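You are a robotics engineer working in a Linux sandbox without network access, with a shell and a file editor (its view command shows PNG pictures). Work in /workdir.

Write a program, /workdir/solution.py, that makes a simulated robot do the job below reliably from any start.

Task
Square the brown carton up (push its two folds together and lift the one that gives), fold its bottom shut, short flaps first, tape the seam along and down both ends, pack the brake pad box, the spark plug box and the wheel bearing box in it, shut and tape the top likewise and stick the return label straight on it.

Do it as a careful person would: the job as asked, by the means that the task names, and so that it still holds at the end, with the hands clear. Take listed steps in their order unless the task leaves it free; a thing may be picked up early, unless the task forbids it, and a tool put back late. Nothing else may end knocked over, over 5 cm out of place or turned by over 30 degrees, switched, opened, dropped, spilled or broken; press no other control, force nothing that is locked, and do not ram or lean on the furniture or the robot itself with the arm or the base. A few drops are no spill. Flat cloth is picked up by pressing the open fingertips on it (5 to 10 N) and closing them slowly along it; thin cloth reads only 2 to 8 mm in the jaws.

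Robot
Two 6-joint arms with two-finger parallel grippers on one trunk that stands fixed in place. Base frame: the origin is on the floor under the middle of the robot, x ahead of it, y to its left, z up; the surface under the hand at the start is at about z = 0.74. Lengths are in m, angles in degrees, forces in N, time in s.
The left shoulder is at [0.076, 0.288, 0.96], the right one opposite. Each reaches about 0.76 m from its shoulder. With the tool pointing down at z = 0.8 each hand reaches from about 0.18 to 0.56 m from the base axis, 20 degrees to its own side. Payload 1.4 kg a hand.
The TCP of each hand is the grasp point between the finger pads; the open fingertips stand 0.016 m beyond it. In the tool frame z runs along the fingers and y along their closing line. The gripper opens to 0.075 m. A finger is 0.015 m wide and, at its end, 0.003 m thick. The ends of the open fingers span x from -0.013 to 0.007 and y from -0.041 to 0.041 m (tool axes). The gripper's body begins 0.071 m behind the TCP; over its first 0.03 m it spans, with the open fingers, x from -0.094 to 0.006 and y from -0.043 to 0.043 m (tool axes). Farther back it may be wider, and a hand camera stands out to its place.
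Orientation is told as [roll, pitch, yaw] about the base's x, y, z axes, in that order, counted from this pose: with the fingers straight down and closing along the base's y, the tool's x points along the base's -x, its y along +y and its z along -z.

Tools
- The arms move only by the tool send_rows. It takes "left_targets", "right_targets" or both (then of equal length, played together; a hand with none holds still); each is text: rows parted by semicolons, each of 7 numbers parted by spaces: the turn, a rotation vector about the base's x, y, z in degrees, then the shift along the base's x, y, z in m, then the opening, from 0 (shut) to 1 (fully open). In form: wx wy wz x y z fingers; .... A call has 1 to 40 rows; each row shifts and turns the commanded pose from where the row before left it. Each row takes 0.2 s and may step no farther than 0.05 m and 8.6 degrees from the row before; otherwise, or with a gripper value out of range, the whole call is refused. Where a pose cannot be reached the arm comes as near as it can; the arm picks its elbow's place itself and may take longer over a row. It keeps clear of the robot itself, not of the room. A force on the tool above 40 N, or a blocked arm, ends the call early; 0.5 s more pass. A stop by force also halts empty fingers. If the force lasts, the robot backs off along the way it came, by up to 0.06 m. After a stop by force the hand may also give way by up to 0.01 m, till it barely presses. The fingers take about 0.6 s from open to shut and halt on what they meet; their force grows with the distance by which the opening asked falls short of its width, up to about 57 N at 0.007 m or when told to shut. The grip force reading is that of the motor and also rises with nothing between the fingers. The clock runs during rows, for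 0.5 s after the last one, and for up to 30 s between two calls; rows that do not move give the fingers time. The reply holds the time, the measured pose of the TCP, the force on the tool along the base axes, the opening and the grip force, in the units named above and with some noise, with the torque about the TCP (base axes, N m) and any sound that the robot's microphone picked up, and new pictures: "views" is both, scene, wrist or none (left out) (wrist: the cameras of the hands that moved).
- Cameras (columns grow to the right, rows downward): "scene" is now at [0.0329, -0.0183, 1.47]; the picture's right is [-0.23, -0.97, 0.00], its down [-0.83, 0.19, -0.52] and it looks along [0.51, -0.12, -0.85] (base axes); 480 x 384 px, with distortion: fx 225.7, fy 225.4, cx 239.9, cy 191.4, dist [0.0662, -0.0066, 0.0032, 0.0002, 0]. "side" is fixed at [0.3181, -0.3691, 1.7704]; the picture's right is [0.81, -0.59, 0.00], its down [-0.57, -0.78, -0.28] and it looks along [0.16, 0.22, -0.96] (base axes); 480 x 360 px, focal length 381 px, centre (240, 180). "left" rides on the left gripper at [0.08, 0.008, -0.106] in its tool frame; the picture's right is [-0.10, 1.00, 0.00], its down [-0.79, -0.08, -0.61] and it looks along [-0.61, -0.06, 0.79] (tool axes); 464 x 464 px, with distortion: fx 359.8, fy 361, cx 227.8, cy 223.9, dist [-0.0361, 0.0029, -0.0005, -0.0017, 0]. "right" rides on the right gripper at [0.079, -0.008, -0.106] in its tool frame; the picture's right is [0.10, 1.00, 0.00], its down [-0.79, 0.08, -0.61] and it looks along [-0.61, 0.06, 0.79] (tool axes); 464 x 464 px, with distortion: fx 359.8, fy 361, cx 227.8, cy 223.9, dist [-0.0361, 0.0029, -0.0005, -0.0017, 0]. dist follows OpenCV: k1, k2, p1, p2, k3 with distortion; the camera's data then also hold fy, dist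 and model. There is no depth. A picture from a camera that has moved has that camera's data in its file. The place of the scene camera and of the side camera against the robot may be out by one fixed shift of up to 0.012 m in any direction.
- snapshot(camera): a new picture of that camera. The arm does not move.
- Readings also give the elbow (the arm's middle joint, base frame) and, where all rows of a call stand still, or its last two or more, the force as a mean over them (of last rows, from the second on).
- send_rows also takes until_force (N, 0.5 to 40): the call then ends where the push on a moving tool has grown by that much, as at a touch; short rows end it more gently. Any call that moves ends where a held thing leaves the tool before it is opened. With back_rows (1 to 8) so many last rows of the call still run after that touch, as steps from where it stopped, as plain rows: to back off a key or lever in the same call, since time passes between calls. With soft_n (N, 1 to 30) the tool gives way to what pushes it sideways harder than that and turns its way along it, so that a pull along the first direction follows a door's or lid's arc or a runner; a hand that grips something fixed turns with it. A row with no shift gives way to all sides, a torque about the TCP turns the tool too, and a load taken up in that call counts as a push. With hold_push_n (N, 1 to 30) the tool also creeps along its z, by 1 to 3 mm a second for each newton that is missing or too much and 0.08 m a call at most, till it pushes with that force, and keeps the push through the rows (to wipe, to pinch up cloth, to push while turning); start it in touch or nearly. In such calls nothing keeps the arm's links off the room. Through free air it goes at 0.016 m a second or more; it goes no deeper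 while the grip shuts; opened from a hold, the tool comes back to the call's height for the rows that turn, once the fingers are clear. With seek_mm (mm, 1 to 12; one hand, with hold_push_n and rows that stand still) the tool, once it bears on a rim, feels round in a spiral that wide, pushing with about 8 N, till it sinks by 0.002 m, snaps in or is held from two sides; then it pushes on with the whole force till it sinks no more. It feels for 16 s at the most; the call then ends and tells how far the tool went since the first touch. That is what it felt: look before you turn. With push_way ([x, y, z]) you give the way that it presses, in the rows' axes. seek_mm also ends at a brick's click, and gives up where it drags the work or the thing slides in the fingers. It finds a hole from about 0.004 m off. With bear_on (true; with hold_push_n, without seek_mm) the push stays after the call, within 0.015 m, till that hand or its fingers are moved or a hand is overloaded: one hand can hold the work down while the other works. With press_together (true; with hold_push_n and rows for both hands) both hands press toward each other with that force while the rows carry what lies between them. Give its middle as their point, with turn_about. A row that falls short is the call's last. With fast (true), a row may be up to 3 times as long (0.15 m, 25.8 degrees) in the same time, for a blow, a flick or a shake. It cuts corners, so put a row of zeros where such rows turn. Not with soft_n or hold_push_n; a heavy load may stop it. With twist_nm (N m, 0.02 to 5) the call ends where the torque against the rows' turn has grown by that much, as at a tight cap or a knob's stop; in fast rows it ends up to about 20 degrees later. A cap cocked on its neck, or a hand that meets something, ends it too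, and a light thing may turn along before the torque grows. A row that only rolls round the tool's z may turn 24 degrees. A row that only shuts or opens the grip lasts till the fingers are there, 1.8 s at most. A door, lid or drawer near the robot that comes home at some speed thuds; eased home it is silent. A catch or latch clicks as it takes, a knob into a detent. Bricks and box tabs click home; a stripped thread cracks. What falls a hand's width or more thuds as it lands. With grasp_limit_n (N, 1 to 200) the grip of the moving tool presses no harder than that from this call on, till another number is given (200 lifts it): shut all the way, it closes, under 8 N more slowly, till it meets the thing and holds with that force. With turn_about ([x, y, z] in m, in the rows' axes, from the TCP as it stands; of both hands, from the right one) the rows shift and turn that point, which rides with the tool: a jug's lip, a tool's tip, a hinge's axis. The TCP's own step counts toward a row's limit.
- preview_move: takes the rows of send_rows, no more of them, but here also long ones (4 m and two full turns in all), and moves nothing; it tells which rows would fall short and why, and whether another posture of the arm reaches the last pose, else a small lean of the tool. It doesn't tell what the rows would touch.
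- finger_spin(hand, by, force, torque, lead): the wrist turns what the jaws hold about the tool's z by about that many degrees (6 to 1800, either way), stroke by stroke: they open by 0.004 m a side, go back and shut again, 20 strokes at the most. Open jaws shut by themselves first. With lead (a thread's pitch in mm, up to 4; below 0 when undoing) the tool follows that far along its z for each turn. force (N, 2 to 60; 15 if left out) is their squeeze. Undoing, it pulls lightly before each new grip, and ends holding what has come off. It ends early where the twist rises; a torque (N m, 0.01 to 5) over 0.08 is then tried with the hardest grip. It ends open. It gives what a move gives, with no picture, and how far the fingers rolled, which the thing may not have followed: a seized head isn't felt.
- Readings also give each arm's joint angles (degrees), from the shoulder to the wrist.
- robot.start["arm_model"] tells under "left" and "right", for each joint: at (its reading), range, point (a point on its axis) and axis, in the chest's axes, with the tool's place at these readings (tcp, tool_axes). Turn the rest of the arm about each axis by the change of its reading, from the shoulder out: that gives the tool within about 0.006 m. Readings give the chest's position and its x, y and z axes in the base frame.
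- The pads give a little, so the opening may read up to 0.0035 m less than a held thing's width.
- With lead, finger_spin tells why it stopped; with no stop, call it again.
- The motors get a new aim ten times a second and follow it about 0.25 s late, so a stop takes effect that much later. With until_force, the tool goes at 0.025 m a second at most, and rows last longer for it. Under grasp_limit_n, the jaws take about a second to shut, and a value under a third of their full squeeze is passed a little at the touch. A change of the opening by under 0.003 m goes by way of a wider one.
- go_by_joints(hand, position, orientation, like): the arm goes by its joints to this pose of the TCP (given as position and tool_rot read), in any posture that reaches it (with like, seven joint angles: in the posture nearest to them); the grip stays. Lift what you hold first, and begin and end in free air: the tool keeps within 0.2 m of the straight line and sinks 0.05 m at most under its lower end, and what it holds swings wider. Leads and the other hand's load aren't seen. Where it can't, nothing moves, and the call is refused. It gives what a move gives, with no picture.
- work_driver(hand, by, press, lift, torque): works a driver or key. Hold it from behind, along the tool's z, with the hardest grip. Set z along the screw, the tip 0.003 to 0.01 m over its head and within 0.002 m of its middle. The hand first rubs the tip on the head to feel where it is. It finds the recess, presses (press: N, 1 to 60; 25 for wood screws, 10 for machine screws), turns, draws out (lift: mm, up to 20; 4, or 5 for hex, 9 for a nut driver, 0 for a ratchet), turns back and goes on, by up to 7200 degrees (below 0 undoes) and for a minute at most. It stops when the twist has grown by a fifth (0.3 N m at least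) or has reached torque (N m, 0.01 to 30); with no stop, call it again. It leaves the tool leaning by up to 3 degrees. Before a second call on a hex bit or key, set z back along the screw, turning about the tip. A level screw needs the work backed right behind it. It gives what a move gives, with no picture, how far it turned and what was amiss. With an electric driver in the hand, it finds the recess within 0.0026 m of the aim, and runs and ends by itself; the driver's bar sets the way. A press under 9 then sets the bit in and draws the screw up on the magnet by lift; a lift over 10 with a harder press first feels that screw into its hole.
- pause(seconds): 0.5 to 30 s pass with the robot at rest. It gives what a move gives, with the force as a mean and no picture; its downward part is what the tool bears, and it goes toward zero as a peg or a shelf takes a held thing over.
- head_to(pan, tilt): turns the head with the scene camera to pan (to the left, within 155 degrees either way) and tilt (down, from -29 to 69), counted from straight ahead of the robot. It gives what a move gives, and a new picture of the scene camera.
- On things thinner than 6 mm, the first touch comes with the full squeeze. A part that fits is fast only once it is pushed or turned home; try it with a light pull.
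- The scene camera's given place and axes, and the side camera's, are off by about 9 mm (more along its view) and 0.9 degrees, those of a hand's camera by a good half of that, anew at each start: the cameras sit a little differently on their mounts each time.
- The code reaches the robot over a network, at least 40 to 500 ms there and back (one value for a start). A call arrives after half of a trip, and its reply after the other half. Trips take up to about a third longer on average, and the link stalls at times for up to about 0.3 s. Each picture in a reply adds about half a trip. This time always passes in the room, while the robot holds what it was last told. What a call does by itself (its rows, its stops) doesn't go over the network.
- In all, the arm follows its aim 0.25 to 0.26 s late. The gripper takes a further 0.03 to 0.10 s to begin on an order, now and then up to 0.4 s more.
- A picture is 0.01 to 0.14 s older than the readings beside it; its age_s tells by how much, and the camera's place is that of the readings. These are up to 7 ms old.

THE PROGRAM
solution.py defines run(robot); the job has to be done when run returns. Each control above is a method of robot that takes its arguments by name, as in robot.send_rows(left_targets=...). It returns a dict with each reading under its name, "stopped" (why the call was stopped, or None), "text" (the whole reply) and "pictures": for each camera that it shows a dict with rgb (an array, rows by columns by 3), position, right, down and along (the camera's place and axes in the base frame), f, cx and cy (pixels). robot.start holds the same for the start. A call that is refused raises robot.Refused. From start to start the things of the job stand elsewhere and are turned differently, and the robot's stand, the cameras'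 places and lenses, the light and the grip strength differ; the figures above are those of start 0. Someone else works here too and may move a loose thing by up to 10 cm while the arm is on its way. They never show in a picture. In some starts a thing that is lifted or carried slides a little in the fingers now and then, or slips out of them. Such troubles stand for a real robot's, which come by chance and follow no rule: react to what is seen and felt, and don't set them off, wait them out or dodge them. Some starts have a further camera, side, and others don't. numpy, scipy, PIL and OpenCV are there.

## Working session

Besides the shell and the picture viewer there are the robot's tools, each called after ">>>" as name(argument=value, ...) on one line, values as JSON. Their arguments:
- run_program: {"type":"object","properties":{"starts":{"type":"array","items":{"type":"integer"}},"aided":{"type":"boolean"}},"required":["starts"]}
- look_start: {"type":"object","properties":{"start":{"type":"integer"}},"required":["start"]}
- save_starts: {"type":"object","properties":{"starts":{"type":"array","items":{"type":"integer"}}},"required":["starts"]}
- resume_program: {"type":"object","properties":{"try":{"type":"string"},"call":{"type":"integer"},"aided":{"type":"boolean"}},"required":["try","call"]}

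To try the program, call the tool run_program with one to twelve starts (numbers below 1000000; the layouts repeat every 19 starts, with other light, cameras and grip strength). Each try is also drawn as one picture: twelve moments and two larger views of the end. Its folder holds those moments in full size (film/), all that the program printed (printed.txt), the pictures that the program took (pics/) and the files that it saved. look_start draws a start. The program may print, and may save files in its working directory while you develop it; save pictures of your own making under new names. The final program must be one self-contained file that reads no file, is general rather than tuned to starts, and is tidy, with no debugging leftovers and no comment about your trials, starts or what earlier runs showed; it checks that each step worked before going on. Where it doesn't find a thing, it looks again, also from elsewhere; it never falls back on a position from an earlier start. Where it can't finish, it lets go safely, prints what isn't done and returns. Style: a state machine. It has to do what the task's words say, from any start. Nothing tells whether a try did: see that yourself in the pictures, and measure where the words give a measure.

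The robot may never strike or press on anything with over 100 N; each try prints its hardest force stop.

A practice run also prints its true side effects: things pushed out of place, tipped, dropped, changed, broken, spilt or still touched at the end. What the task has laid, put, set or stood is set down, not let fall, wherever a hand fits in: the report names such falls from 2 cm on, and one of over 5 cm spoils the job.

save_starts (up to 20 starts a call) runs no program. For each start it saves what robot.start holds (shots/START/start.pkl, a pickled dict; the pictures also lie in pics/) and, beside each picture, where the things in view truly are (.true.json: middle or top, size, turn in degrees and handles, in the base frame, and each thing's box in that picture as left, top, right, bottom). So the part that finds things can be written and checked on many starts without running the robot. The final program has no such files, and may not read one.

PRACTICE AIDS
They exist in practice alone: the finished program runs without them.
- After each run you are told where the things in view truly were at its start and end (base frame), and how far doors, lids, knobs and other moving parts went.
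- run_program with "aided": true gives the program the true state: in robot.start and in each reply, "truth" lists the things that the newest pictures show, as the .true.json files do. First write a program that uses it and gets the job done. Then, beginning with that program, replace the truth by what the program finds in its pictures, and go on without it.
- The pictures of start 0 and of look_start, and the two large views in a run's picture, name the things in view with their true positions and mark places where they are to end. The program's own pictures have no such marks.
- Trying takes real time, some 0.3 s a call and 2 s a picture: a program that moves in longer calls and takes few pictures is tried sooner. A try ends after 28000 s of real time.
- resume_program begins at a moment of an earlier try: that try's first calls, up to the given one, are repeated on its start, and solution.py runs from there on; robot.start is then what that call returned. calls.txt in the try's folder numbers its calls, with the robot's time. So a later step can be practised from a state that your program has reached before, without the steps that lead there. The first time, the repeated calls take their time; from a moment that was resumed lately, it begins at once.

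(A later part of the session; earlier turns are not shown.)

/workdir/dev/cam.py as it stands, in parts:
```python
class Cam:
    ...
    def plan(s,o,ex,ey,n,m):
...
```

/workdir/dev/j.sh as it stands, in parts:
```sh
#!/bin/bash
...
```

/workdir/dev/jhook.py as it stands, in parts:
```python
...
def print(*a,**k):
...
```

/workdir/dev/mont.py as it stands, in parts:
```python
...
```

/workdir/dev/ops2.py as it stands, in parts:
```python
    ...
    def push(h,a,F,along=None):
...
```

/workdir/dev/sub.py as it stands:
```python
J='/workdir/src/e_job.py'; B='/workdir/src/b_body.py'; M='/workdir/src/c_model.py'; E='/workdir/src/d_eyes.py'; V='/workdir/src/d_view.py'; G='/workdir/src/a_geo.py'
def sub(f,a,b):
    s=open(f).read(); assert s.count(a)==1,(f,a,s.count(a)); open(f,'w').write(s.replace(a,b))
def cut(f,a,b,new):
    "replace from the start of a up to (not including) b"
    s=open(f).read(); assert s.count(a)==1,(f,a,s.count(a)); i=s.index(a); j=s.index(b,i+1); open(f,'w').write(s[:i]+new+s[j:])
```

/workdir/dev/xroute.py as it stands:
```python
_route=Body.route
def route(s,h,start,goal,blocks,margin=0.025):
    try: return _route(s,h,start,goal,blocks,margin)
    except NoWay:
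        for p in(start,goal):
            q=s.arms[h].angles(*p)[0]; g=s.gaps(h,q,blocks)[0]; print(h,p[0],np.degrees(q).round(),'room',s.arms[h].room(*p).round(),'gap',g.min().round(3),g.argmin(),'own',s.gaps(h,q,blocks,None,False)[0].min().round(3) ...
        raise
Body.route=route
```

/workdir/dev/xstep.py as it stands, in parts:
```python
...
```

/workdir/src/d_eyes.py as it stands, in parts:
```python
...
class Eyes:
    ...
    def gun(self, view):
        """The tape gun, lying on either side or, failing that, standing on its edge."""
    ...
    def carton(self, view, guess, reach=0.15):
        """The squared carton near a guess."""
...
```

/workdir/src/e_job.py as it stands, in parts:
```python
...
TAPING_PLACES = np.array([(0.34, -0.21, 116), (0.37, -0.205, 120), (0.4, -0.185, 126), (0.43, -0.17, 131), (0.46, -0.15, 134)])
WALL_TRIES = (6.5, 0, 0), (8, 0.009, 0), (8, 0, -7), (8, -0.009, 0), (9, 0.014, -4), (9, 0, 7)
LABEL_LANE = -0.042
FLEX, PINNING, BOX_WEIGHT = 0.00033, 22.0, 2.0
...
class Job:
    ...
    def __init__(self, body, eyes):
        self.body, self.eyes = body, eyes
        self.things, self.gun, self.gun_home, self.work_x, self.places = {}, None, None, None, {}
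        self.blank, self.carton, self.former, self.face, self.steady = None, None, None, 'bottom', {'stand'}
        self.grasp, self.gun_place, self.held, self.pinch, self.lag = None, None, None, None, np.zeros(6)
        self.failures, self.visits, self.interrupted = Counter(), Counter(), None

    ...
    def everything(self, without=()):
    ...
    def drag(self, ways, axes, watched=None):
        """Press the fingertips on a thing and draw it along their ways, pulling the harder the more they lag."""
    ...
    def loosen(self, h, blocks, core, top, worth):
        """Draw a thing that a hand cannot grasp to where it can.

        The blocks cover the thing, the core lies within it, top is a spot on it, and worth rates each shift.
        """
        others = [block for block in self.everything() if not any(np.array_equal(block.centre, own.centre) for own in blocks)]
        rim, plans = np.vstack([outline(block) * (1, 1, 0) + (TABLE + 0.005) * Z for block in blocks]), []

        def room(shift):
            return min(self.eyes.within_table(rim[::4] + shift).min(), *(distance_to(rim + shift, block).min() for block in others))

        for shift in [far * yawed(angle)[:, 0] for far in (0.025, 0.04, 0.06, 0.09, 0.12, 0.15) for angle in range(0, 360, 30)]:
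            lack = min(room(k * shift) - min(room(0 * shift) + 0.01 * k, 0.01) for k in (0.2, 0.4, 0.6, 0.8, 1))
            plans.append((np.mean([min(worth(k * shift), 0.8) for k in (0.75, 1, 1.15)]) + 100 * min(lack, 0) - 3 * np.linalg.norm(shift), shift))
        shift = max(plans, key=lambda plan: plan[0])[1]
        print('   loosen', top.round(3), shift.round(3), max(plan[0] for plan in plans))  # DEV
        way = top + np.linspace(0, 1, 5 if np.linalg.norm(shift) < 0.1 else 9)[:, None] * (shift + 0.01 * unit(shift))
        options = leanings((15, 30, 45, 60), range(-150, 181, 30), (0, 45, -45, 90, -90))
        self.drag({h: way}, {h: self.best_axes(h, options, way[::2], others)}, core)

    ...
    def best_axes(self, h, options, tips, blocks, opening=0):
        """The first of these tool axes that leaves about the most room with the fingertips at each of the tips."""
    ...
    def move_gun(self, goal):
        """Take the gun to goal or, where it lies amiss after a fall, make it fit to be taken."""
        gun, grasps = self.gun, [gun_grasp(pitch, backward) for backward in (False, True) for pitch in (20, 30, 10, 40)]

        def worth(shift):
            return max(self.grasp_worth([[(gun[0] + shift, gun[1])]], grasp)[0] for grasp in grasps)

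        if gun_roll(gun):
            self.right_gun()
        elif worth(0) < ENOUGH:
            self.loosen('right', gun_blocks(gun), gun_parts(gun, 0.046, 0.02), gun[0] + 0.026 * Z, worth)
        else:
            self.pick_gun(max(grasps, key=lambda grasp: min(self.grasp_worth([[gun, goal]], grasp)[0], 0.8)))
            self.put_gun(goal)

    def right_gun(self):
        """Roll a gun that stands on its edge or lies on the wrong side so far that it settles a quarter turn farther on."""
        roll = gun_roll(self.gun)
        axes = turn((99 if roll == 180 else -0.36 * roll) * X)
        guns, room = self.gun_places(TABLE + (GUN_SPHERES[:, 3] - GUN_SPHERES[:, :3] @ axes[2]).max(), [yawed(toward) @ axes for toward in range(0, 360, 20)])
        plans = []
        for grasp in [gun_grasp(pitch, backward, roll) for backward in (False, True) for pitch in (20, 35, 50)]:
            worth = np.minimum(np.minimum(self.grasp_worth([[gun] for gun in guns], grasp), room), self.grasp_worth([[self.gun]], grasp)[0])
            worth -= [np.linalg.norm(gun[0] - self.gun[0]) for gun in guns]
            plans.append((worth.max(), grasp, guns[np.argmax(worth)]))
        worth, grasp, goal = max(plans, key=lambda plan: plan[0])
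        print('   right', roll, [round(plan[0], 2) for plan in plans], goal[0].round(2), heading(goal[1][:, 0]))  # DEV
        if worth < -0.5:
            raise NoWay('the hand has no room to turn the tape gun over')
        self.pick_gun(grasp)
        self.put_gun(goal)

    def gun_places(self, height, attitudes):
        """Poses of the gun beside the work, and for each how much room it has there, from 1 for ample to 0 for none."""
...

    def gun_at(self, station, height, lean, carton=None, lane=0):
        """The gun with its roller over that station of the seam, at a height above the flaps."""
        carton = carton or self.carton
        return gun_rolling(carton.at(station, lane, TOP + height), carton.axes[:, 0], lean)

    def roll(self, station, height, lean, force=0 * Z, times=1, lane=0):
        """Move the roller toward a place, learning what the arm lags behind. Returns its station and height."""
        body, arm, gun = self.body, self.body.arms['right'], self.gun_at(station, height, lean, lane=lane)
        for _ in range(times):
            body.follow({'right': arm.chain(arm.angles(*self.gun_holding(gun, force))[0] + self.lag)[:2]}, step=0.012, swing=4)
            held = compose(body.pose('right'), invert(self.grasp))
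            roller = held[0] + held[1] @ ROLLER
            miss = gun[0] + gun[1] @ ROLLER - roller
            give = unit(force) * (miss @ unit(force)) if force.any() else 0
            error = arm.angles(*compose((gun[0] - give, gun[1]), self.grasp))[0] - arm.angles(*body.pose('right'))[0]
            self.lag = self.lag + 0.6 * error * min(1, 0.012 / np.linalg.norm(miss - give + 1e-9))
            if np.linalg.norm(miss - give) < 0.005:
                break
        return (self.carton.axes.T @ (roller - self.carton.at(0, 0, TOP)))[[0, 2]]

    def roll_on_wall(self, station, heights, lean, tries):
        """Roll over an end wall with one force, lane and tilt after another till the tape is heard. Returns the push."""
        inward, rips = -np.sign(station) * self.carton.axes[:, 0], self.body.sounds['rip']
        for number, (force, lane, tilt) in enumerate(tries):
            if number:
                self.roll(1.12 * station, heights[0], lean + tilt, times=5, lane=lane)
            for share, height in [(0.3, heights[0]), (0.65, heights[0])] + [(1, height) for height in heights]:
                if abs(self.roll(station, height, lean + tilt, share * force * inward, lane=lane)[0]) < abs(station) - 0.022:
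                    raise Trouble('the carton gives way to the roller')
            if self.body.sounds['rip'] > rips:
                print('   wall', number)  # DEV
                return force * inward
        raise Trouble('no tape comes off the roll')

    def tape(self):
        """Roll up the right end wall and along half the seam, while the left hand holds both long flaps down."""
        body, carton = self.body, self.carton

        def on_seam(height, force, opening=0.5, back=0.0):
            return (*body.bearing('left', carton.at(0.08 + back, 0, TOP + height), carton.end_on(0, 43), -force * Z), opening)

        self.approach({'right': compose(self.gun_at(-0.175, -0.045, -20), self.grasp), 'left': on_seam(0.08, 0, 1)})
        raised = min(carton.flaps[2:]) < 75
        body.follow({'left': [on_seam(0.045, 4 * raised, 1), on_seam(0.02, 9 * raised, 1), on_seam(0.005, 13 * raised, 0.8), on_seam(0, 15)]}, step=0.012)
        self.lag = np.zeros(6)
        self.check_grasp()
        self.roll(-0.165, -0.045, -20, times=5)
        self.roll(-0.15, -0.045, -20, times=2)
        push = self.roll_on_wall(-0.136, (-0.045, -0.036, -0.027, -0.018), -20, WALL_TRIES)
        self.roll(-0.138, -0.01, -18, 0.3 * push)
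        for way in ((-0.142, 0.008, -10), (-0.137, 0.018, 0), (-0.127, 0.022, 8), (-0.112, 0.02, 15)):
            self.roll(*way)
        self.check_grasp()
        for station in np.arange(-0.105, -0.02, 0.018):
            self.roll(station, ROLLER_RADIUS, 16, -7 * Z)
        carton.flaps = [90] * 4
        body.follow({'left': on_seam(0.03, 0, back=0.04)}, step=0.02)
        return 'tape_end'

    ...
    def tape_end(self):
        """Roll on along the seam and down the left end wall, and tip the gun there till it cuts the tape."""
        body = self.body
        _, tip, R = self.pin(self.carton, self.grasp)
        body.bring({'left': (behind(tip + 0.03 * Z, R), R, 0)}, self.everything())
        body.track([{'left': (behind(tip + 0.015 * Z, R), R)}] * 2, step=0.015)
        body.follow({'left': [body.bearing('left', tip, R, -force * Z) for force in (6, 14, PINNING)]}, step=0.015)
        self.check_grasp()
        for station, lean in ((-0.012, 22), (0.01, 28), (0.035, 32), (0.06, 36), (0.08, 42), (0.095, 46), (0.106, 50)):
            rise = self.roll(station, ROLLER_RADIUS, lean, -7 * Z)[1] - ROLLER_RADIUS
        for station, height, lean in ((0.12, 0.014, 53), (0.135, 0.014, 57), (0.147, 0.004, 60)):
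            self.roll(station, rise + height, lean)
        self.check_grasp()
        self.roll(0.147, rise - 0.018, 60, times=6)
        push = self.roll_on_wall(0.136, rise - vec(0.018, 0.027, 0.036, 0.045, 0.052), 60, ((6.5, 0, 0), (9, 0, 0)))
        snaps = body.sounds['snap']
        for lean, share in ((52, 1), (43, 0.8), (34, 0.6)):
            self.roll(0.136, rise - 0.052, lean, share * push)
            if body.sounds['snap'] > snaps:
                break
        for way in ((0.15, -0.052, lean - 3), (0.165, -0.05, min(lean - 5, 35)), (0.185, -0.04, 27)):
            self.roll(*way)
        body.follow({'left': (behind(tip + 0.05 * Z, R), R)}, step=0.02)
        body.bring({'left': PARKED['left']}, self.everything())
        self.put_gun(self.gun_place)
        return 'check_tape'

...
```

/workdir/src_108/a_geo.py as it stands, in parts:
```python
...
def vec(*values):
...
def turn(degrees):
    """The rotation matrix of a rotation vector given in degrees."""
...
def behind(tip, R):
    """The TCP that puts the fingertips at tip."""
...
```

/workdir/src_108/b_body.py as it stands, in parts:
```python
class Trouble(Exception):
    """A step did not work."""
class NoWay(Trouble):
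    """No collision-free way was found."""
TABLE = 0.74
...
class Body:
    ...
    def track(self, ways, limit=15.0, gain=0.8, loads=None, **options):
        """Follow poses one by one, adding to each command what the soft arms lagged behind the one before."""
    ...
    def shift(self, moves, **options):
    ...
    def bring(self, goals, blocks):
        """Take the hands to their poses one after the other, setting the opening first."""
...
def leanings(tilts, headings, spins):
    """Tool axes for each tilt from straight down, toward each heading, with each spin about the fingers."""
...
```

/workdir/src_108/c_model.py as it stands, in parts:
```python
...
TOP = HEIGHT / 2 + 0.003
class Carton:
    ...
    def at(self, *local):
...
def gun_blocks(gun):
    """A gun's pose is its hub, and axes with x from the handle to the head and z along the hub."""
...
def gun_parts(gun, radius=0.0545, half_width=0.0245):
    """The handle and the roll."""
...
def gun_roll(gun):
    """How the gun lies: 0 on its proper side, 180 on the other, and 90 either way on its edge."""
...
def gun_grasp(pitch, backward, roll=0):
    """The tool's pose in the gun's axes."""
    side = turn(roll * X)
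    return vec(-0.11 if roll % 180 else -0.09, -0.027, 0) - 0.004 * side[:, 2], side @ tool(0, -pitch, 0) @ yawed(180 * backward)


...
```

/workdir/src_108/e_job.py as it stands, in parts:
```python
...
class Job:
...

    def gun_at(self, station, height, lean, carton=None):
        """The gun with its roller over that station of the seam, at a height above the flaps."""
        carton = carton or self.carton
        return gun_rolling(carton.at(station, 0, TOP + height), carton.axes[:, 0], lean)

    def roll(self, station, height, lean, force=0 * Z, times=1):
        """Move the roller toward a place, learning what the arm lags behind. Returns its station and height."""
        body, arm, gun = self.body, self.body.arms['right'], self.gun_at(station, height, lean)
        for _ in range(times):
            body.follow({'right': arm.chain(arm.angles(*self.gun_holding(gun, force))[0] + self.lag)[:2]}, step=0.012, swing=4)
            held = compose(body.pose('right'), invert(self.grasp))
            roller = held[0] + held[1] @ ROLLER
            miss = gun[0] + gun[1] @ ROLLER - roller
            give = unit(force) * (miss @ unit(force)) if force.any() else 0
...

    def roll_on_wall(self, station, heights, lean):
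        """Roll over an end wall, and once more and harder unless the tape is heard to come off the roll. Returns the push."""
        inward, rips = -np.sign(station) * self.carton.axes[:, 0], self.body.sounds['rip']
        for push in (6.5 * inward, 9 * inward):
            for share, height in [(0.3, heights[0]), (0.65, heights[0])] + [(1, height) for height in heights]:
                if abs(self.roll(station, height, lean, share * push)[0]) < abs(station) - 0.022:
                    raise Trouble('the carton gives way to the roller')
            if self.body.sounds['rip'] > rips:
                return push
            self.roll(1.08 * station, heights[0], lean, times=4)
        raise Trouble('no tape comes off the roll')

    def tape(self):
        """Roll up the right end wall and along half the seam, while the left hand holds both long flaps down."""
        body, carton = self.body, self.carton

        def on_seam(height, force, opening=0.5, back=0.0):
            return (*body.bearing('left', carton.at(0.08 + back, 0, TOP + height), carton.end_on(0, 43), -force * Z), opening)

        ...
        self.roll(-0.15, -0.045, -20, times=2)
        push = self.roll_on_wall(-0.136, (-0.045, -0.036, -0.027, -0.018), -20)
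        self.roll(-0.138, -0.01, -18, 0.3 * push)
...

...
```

```bash
cd /workdir; for d in runs/108_start* runs/105_start*; do awk -v d=$d '/^## /{st=$3} {if (st=="tape" && $0 ~ /snap/) print d, $0}' $d/dev.txt | cut -c1-170; done; cat > /tmp/e2.py <<'EOF'
exec(open('/workdir/dev/sub.py').read())
sub(J,'''    def gun_at(self, station, height, lean, carton=None, lane=0):''','''    def gun_at(self, station, height, lean, carton=None):''')
sub(J,'''carton.at(station, lane, TOP + height), carton.axes[:, 0], lean)''','''carton.at(station, self.lane, TOP + height), carton.axes[:, 0], lean)''')
sub(J,'''force=0 * Z, times=1, lane=0):''','''force=0 * Z, times=1):''')
sub(J,'''self.gun_at(station, height, lean, lane=lane)''','''self.gun_at(station, height, lean)''')
cut(J,'''    def roll_on_wall(self''','''    def tape(self):''','''    def roll_on_wall(self, station, heights, lean):
        """Roll over an end wall. Till the tape is heard to come off the roll, do it again, harder and to either side. Returns the push."""
        inward, rips, lane = -np.sign(station) * self.carton.axes[:, 0], self.body.sounds['rip'], self.lane
        for number, (force, sideways) in enumerate(WALL_TRIES):
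            self.lane = lane + sideways
            if number:
                self.roll(1.12 * station, heights[0], lean, times=5)
            for share, height in [(0.3, heights[0]), (0.65, heights[0])] + [(1, height) for height in heights]:
                if abs(self.roll(station, height, lean, share * force * inward)[0]) < abs(station) - 0.022:
                    raise Trouble('the carton gives way to the roller')
            if self.body.sounds['rip'] > rips:
                print('   wall', number, self.lane)  # DEV
                return force * inward
        self.lane = 0.0
        raise Trouble('no tape comes off the roll')

''')
sub(J,'''-0.018), -20, WALL_TRIES)''','''-0.018), -20)''')
sub(J,''', 60, ((6.5, 0, 0), (9, 0, 0)))''',''', 60)''')
sub(J,'''WALL_TRIES = (6.5, 0, 0), (8, 0.009, 0), (8, 0, -7), (8, -0.009, 0), (9, 0.014, -4), (9, 0, 7)
''','''WALL_TRIES = (6.5, 0), (9, 0.009), (9, -0.009), (9, 0), (9, 0.018)
''')
sub(J,'''self.grasp, self.gun_place, self.held, self.pinch, self.lag = None, None, None, None, np.zeros(6)''',
'''self.grasp, self.gun_place, self.held, self.pinch, self.lag, self.lane = None, None, None, None, np.zeros(6), 0.0''')
# gun on its edge
sub(J,'''        if gun_roll(gun):
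            self.right_gun()
''','''        if gun_roll(gun) == 180:
            self.raise_gun()
        elif gun_roll(gun):
            self.tip_gun()
''')
cut(J,'''    def right_gun(self):''','''        guns, room = self.gun_places(TABLE + (GUN''','''    def tip_gun(self):
        """Nudge a gun that stands on its edge by the top of its roll, so that it settles on its proper side."""
        hub, side = self.gun[0], self.gun[1][:, 2]
        way = hub + 0.035 * Z + vec(0.06, 0.04, 0.02, 0, -0.02, -0.035)[:, None] * side
        options = leanings((30, 45, 60, 75), range(-150, 181, 30), (0, 45, -45, 90, -90))
        R = self.best_axes('right', options, way[::2], self.everything(['gun']) + gun_blocks((hub - 0.07 * side, self.gun[1])))
        self.body.bring({'right': (behind(way[0] + 0.04 * Z, R), R, 0)}, self.everything())
        self.body.track([{'right': (behind(tip, R), R)} for tip in (way[0], *way, way[-1] + 0.05 * Z)], step=0.012)

    def raise_gun(self):
        """Roll a gun that lies on the wrong side on to its edge."""
        axes = turn(99 * X)
''')
sub(J,'''gun_grasp(pitch, backward, roll) for backward in (False, True) for pitch in (20, 35, 50)''','''gun_grasp(pitch, backward, 180) for backward in (False, True) for pitch in (20, 35, 50)''')
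sub(J,'''        print('   right', roll, [round''','''        print('   right', [round''')
sub(M,'''vec(-0.11 if roll % 180 else -0.09, -0.027, 0)''','''vec(-0.09, -0.027, 0)''')
EOF
python3 /tmp/e2.py;  PY="MAXREC=2" dev/j.sh 108_start84 217 "tape"
```

```text
runs/108_start76 >273 rip >281 snap    in hand [-0.0001  0.0013  0.0003 -1.0472  0.609 ] 0.95
runs/108_start76 >651 rip >656 rip >657 snap, rip, snap, rip >658 snap, rip >663 snap    in hand [-0.0006  0.0001 -0.0007 -0.4505  1.004 ] 0.96
runs/108_start80 >300 rip >302 rip >304 rip >308 snap    in hand [ 0.0004 -0.0002 -0.0008 -0.8134  1.2892] 0.57
runs/108_start82 >253 rip >258 rip >262 snap    in hand [-0.0001  0.0002  0.0009 -0.8776  1.5943] 0.49
runs/108_start82 >552 rip >556 rip >558 snap, rip >564 snap    in hand [-0.0007  0.0001 -0.0014 -0.3737  1.7364] 0.45
runs/108_start83 >336 rip >339 rip >342 snap    in hand [ 0.0002 -0.0005 -0.0011 -1.6453  2.017 ] 0.53
runs/108_start85 >379 rip >380 rip >382 rip >386 snap    in hand [-0.      0.0001  0.0017 -0.334   0.8829] 0.45
runs/108_start86 >269 rip >273 rip >277 snap    in hand [-0.0009 -0.0008  0.003  -0.7236  0.8532] 0.62
runs/108_start86 >617 rip >621 rip >622 snap, rip >625 snap    in hand [-0.001   0.0001  0.0026 -1.0456  0.9402] 0.62
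runs/108_start89 >322 rip >325 rip >329 snap    in hand [-0.0013 -0.0002 -0.0011 -0.0874  1.183 ] 0.67
runs/108_start89 >595 snap, rip >599 rip >601 snap, rip >607 snap    in hand [-0.0006  0.      0.0008 -0.9392  1.1503] 0.75
runs/108_start89 >681 rip >685 rip >686 snap, rip >688 snap, rip, snap, rip >694 snap    in hand [-0.0057 -0.0007 -0.002  -0.3772  1.0585] 0.78
runs/108_start90 >227 rip >228 rip >233 rip >236 snap    in hand [-0.0087  0.0051  0.0013 -1.9348  5.8361] 0.23
runs/108_start90 >548 rip >552 rip >554 snap, rip >560 snap    in hand [-0.0082 -0.0013  0.0037  0.6634  0.1863] 0.27
runs/108_start92 >292 rip >297 rip >301 snap    in hand [0.0002 0.0011 0.0012 0.2313 0.1087] 0.5
runs/108_start92 >581 rip >586 rip >588 snap, rip >594 snap    in hand [-0.0006  0.0013  0.0012 -0.6256  0.7556] 0.56
runs/108_start93 >232 rip >239 snap    in hand [-0.0307 -0.0012 -0.0012  0.5561 -2.4765] 0.78
runs/108_start93 >597 rip >602 rip >603 snap, rip >606 snap    in hand [-0.0245 -0.0029 -0.0008 -1.0917 -1.9363] 0.75
runs/108_start94 >266 rip >269 rip >272 snap    in hand [ 0.0008 -0.0005  0.0005 -1.6986  1.779 ] 0.55
runs/108_start94 >598 rip >602 rip >603 snap, rip >606 snap    in hand [ 0.0001  0.0005 -0.0014 -0.6427  1.2386] 0.54
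runs/105_start58 >242 rip >243 rip >247 rip >250 snap    in hand [-0.0004 -0.0018  0.0016 -0.4381  1.3633] 0.57
runs/105_start58 >535 rip >538 rip >540 rip >543 snap, rip, snap    in hand [-0.0002  0.0012  0.0009 -0.5997  0.6829] 0.63
runs/105_start59 >301 rip >304 rip >308 snap    in hand [-0.0088 -0.0016  0.0018 -0.4685  1.7318] 0.55
runs/105_start59 >613 rip >617 rip >618 snap, rip >621 snap    in hand [-0.0004 -0.0001 -0.0015 -1.3188  0.6578] 0.56
runs/105_start60 >254 rip >257 rip >261 snap    in hand [-0.0007 -0.0001  0.0024 -2.7218  0.6682] 0.57
runs/105_start60 >354 rip >357 rip >360 snap    in hand [-0.002  -0.0006  0.0029 -2.2643  1.2557] 0.58
runs/105_start60 >672 snap, rip >676 rip >677 snap, rip >680 snap    in hand [-0.0008 -0.0013  0.0011 -0.9643  1.5661] 0.51
runs/105_start60 >759 rip >760 rip >764 rip >765 snap, rip >768 snap    in hand [-0.      0.0009 -0.0009 -1.1995  0.9223] 0.6
runs/105_start61 >384 rip >389 rip >393 snap    in hand [-0.0011  0.0007 -0.0012 -1.0957 -1.8591] 0.56
runs/105_start61 >485 rip >489 rip >493 snap    in hand [-0.0011 -0.0003  0.0004  0.5752 -0.5854] 0.44
runs/105_start62 >261 rip >269 snap    in hand [-0.0045 -0.0006  0.0037 -0.2188  0.217 ] 0.45
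runs/105_start62 >566 rip >570 rip >572 snap, rip >578 snap    in hand [-0.0156 -0.0007  0.0034  1.7433 -0.3398] 0.47
runs/105_start63 >249 rip >252 rip >256 snap    in hand [-0.0005  0.0007  0.0018 -0.5806  1.39  ] 0.59
runs/105_start63 >335 rip >340 rip >343 snap    in hand [-0.0003 -0.0014  0.0019 -1.0292  1.032 ] 0.56
runs/105_start63 >440 rip >443 rip >447 snap    in hand [-0.0009  0.0008  0.0004 -0.6675  1.3692] 0.48
runs/105_start63 >538 rip >543 rip >546 snap    in hand [-0.0012 -0.0006 -0.0014 -0.5953  0.6843] 0.55
runs/105_start63 >653 rip >658 rip >661 snap    in hand [-0.0011 -0.0001  0.0002 -1.0294  0.9563] 0.4
runs/105_start63 >754 rip >757 rip >761 snap    in hand [-0.0009  0.0002 -0.0013 -0.7455  1.5445] 0.41
runs/105_start64 >339 rip >344 rip >347 snap    in hand [-0.      0.0012  0.0016 -0.7584  0.369 ] 0.6
runs/105_start64 >670 rip >674 rip >676 snap, rip >682 snap    in hand [ 0.0008  0.0005  0.0016 -0.9811  0.6689] 0.61
runs/105_start68 >324 rip >328 rip >332 snap    in hand [-0.0092 -0.0013  0.007   0.784   0.6372] 0.54
runs/105_start68 >631 rip >635 rip >636 snap, rip >639 snap    in hand [-0.0286 -0.001  -0.004   0.7215 -3.0017] 0.77
runs/105_start69 >226 rip >230 rip >234 snap    in hand [-0.001   0.0002 -0.0003 -1.1805  0.3104] 0.94
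runs/105_start69 >508 rip >512 rip >513 snap, rip >516 snap    in hand [-0.0012  0.0001 -0.0022 -0.7838  0.7386] 0.94
runs/105_start72 >313 rip >319 rip >322 snap    in hand [ 0.0003  0.0014 -0.0016 -1.1081  1.2328] 0.5
runs/105_start72 >619 rip >624 rip >625 snap, rip >631 snap    in hand [-0.0007 -0.0007 -0.0007 -1.5458  0.3254] 0.48
runs/105_start75 >289 rip >292 rip >296 snap    in hand [-0.0192  0.0021  0.0022  2.2641  1.7654] 0.28
runs/105_start75 >392 rip >395 rip >399 snap    in hand [ 0.0011  0.0006 -0.0016 -0.9172  1.7145] 0.44
runs/105_start75 >506 rip >511 rip >515 snap    in hand [-0.0087 -0.0007  0.0039 -0.4013  1.2692] 0.48
runs/105_start75 >606 rip >611 rip >615 snap    in hand [ 0.0006  0.0016  0.002  -0.9583  0.6877] 0.46
runs/105_start75 >724 rip >727 rip >731 snap    in hand [ 0.0008  0.     -0.0018 -0.8106  1.2859] 0.43
```

>>> resume_program(try="108_start84", call=217, aided=true)

```text
start 84: the program ran to its end; ended at 675 s after 95 calls; force stops 0; side effects: none; picture: runs/110_start84/film.png
truly, at the start (base frame, m): brown carton middle [0.458, -0.1, 0.742], turned -86.0 degrees; brake pad box middle [0.36, 0.302, 0.757], turned 61.0 degrees; brown carton inside top [0.414, -0.104, 0.828], turned -86.0 degrees; spark plug box middle [0.486, 0.095, 0.753], turned 81.0 degrees; wheel bearing box middle [0.501, 0.352, 0.752], turned -76.0 degrees; return label middle [0.609, 0.167, 0.815], turned -84.0 degrees; brown carton left bottom flap middle [0.366, -0.072, 0.749], turned to 0.0 degrees (shut 90.0, open 0.0); brown carton front bottom flap middle [0.365, -0.107, 0.742], turned to 0.0 degrees (shut 90.0, open 0.0); brown carton left wall middle [0.456, -0.065, 0.749], turned to 2.0 degrees (shut 90.0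, open 0.0); brown carton back bottom flap middle [0.377, -0.277, 0.752], turned to 0.0 degrees (shut 90.0, open 0.0); brown carton left top flap middle [0.545, -0.059, 0.749], turned to 0.0 degrees (shut 90.0, open 0.0); brown carton front top flap middle [0.552, -0.093, 0.742], turned to 0.0 degrees (shut 90.0, open 0.0); brown carton back wall middle [0.471, -0.27, 0.752], turned to 178.0 degrees (shut 90.0, open 0.0); label feeder middle [0.635, 0.17, 0.777], turned -84.0 degrees; brown carton back top flap middle [0.564, -0.263, 0.752], turned to 0.0 degrees (shut 90.0, open 0.0)
truly, at the end (base frame, m): brown carton middle [0.248, -0.194, 0.876], turned -75.0 degrees; brake pad box middle [0.36, 0.302, 0.757], turned 61.0 degrees; brown carton inside top [0.332, -0.171, 0.921], turned -75.0 degrees; spark plug box middle [0.452, 0.141, 0.753], turned 81.0 degrees; wheel bearing box middle [0.501, 0.352, 0.752], turned -76.0 degrees; return label middle [0.609, 0.167, 0.815], turned -84.0 degrees; brown carton right bottom flap middle [0.355, -0.25, 0.921], turned to 93.4 degrees (shut 90.0, open 0.0); brown carton front bottom flap middle [0.281, -0.185, 0.953], turned to 52.4 degrees (shut 90.0, open 0.0)
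truly, parts that move: brown carton left bottom flap turns from 90 (shut) to 0 (open) degrees: 0 at the start, 0 to 172 on the way, 92.5 at the end; brown carton front bottom flap turns from 90 (shut) to 0 (open) degrees: 0 at the start, -1.5 to 90.6 on the way, 52.4 at the end; brown carton left wall turns from 90 (shut) to 0 (open) degrees: 2 at the start, 2 to 135 on the way, 87.7 at the end; brown carton back bottom flap turns from 90 (shut) to 0 (open) degrees: 0 at the start, -14.1 to 90.4 on the way, 52.6 at the end; brown carton left top flap turns from 90 (shut) to 0 (open) degrees: 0 at the start, 0 to 0.1 on the way, 0.1 at the end; brown carton front top flap turns from 90 (shut) to 0 (open) degrees: 0 at the start, -3 to 3.3 on the way, 0.8 at the end; brown carton back wall turns from 90 (shut) to 0 (open) degrees: 178 at the start, 45 to 178 on the way, 92.3 at the end; brown carton back top flap turns from 90 (shut) to 0 (open) degrees: 0 at the start, -1.6 to 3.6 on the way, 0.4 at the end
Trouble in take_gun: a move was cut short: stopped in row 23 (right hand): the arm was blocked; the commanded
```

```bash
cd /workdir; cut -c1-250 runs/110_start84/dev.txt; cut -c1-100 runs/110_start84/calls.txt | sed -n 218,250p; python3 dev/mont.py 3 0.9 $(ls runs/110_start84/c*_scene.png | head -12)
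```

```text
## 217 recover
   K 222 [ 408 -200] 128 [93 92 54 61] | true [ 329 -262] -55 fbf 54 rbf 94
## 222 take_gun
   rest [ 0.39 -0.62  0.77] 34.99999999999999 0.56
   rest [ 0.39 -0.62  0.77] 34.99999999999999 0.56
   rest [ 0.39 -0.62  0.77] 34.99999999999999 0.56
   rest [ 0.39 -0.62  0.77] 34.99999999999999 0.56
   rest [ 0.39 -0.62  0.77] 34.99999999999999 0.56
   loosen [ 0.842 -0.376  0.795] [-0.15  0.    0.  ] -24.725545157954993
   rest [ 0.39 -0.62  0.77] 34.99999999999999 0.56
   loosen [ 0.842 -0.376  0.795] [-0.15  0.    0.  ] -24.702340004931113
   rest [ 0.39 -0.62  0.77] 34.99999999999999 0.56
   loosen [ 0.842 -0.376  0.795] [-0.15  0.    0.  ] -24.705941115768837
Trouble in take_gun: a move was cut short: stopped in row 23 (right hand): the arm was blocked; the commanded pose is now the measured one ['travel:429', 'follow:2563', 'follow:314'].
## 306 recover
   K 312 [ 339 -163] 109 [93 92 83 60] | true [ 248 -194] -75 rbf 93 fbf 52
## 312 take_gun
218 493.5 s send_rows
219 496.3 s send_rows
220 501.3 s send_rows
221 505.0 s send_rows
222 505.2 s snapshot
223 507.6 s snapshot
224 512.2 s send_rows
225 513.7 s send_rows
226 514.9 s send_rows
227 516.0 s send_rows
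228 517.1 s send_rows
229 518.2 s send_rows
230 519.6 s send_rows
231 520.7 s send_rows
232 522.4 s send_rows
233 525.8 s send_rows
234 526.1 s snapshot
235 531.4 s send_rows
236 532.9 s send_rows
237 533.8 s send_rows
238 534.9 s send_rows
239 536.1 s send_rows
240 537.6 s send_rows
241 538.8 s send_rows
242 539.9 s send_rows
243 541.6 s send_rows
244 546.4 s send_rows
245 546.5 s snapshot
246 553.0 s send_rows
247 554.6 s send_rows
248 555.5 s send_rows
249 556.8 s send_rows
250 557.9 s send_rows
(1296, 1380)
```

View /workdir/v/a.png

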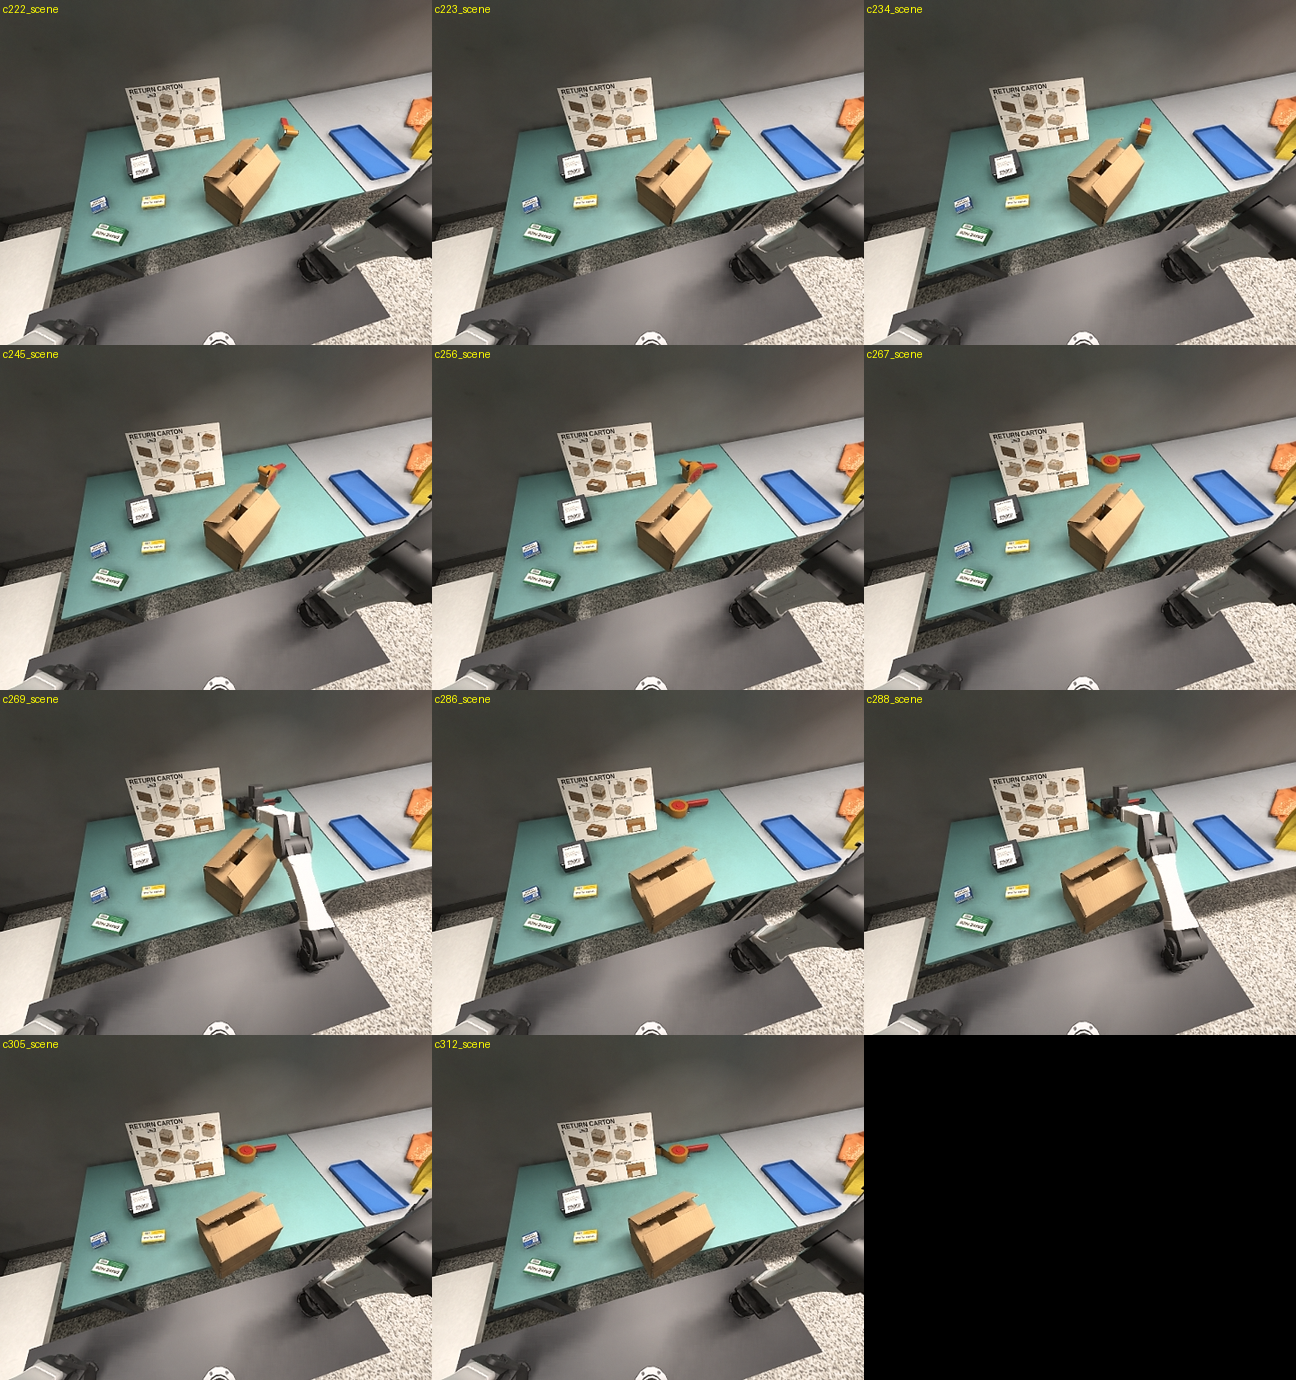

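```bash
cd /workdir; cat > /tmp/e3.py <<'EOF'
exec(open('/workdir/dev/sub.py').read())
cut(J,'''    def tip_gun(self):''','''    def raise_gun(self):''','''    def tip_gun(self):
        """Draw the top of a gun that stands on its edge aside and nearer, so that it settles on its proper side."""
        hub, side = self.gun[0], self.gun[1][:, 2]
        way = hub + 0.055 * Z - 0.008 * side - np.linspace(0, 0.045, 5)[:, None] * (side + 0.5 * X)
        options = leanings((15, 30, 45, 60), range(-150, 181, 30), (0, 45, -45, 90, -90))
        self.drag({'right': way}, {'right': self.best_axes('right', options, way[::2], self.everything(['gun']))}, gun_parts(self.gun, 0.04, 0.015))

''')
sub(J,'''        shift = max(plans, key=lambda plan: plan[0])[1]
        print('   loosen', top.round(3), shift.round(3), max(plan[0] for plan in plans))  # DEV
''','''        merit, shift = max(plans, key=lambda plan: plan[0])
        print('   loosen', top.round(3), shift.round(3), merit)  # DEV
        if merit < -15:
            raise NoWay('the thing lies out of reach')
''')
EOF
grep -h "loosen" runs/10[58]*/dev.txt | awk '{print $NF}' | tr '\n' ' '; python3 /tmp/e3.py; grep -n "truth" dev/jhook.py | cut -c1-170; cat dev/j.sh
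cat > dev/final.sh <<'EOF'
#!/bin/bash
cd /workdir; cat src/a_geo.py src/b_body.py src/c_model.py src/d_view.py src/d_eyes.py src/e_job.py | grep -v '# DEV$' > ${1:-solution.py}
python3 -m pyflakes ${1:-solution.py} 2>&1 | head; python3 -c "import ast;ast.parse(open('${1:-solution.py}').read())"; wc ${1:-solution.py}
EOF
chmod +x dev/final.sh; dev/final.sh /tmp/final.py; (timeout 100 python3 dev/dry3.py 4 | tail -2 | cut -c1-200)
```

```text
0.7250000000000001 0.7250000000000002 0.3500000000000002 0.7250000000000001 0.6800000000000002 0.7250000000000001 0.7250000000000001 0.3500000000000002 -1.137629983048118 -1.1011770321891354 -0.9949188202259887 -1.0977649703390115 0.7250000000000001 0.7250000000000001 0.6800000000000002 31:    T={**{t['name']:t for t in job.body.robot.start.get('truth') or []},**job.body.truth()}; out=[]
44:        T=s.body.truth(); t=T.get('brown carton',{})
#!/bin/bash
# j.sh TRY CALL [STOP states] | j.sh - START [STOP]; PY="python appended", job state = last mark <= CALL
cd /workdir; t=$1; c=$2; echo "STOP='''$3'''.split()" > /tmp/st.py
if [ $t = - ]; then a=$c; else python3 dev/st.py $t $c >> /tmp/st.py; a="$t $c"
python3 -c "
import pickle,glob;print('JOB=%r'%[m for m in pickle.load(open(glob.glob('runs/${t}*/marks.pkl')[0],'rb')) if m['n']<=$c][-1])" >> /tmp/st.py; fi
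echo "STEP=[]; CAMS='side'; $PY" > /tmp/e.py
cat src/a_geo.py src/b_body.py src/c_model.py src/d_view.py src/d_eyes.py src/e_job.py dev/hook.py /tmp/st.py dev/jhook.py /tmp/e.py dev/xroute.py dev/xstep.py $EXTRA > solution.py
python3 -m pyflakes solution.py 2>/dev/null | grep -i undefined
python3 -c "compile(open('solution.py').read(),'s','exec')"
python3.13: No module named pyflakes
  2415  16877 136979 /tmp/final.py
The label lies 0 degrees off the seam.
4 | wx 0.39 | done | 37s | rows | 4008 | {} | square {'left feeder@square': -0.007, 'right gun@square': -0.006} | stand_up {'left limit': -0.5} | check_standing {'left limit': 0.2}
```

```bash
cd /workdir; grep -n "truth" dev/hook.py dev/xroute.py dev/xstep.py | cut -c1-200; sed -n 28,48p dev/jhook.py | cut -c1-260
```

```text
dev/hook.py:25:    def truth(s): return {t['name']:t for t in s.last.get('truth') or []}
dev/hook.py:28:        T=s.truth(); c=T.get('brown carton',{})
dev/xstep.py:9:            T=s.truth(); c=T.get('brown carton',{})

NAMES={'stand':('leaflet',90),'feeder':('label feeder',90),'spark':('spark plug box',180),'brake':('brake pad box',180),'bearing':('wheel bearing box',90)}
def versus(job):
    T={**{t['name']:t for t in job.body.robot.start.get('truth') or []},**job.body.truth()}; out=[]
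    L=[(n,b.centre,heading(b.axes[:,0]),*NAMES[n]) for n,b in job.things.items() if n!='stand']
    if job.gun: L.append(('gun',job.gun[0]+job.gun[1]@GUN_MIDDLE,heading(job.gun[1][:,0]),'red tape gun',360))
    if job.blank: L.append(('blank',job.blank.fold-0.12*job.blank.axes[:,0],heading(-job.blank.axes[:,0]),'brown carton',360))
    print('   vs',*['%s %s %.0f'%(n,((c-T[tn]['centre'])[:2]*1000).round().astype(int),wrap(hd-T[tn]['yaw'],per)) for n,c,hd,tn,per in L if tn in T],sep='|')
_sa=Job.see_all
def see_all(s): _sa(s); s.eyes.mounts['scene'].any() and versus(s)
Job.see_all=see_all

_sc=Job.see_carton
def see_carton(s):
    try: c=_sc(s)
    finally:
        T=s.body.truth(); t=T.get('brown carton',{})
    fl=' '.join('%s %.0f'%(''.join(w[0] for w in n.split()[2:]),t['now']) for n,t in T.items() if 'now' in t and abs(t['now'])>2.5)
    if t: print('   K',s.body.n,(c.centre[:2]*1e3).round().astype(int),round(heading(c.axes[:,0])),np.round(c.flaps).astype(int),'| true',(np.array(t['centre'][:2])*1e3).round().astype(int),round(t['yaw']),fl)
    return c
Job.see_carton=see_carton
```

```bash
cd /workdir; rm -rf src_111; cp -r src src_111; PY="MAXREC=12" dev/j.sh - 0 done
```

```text
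(no output)
```

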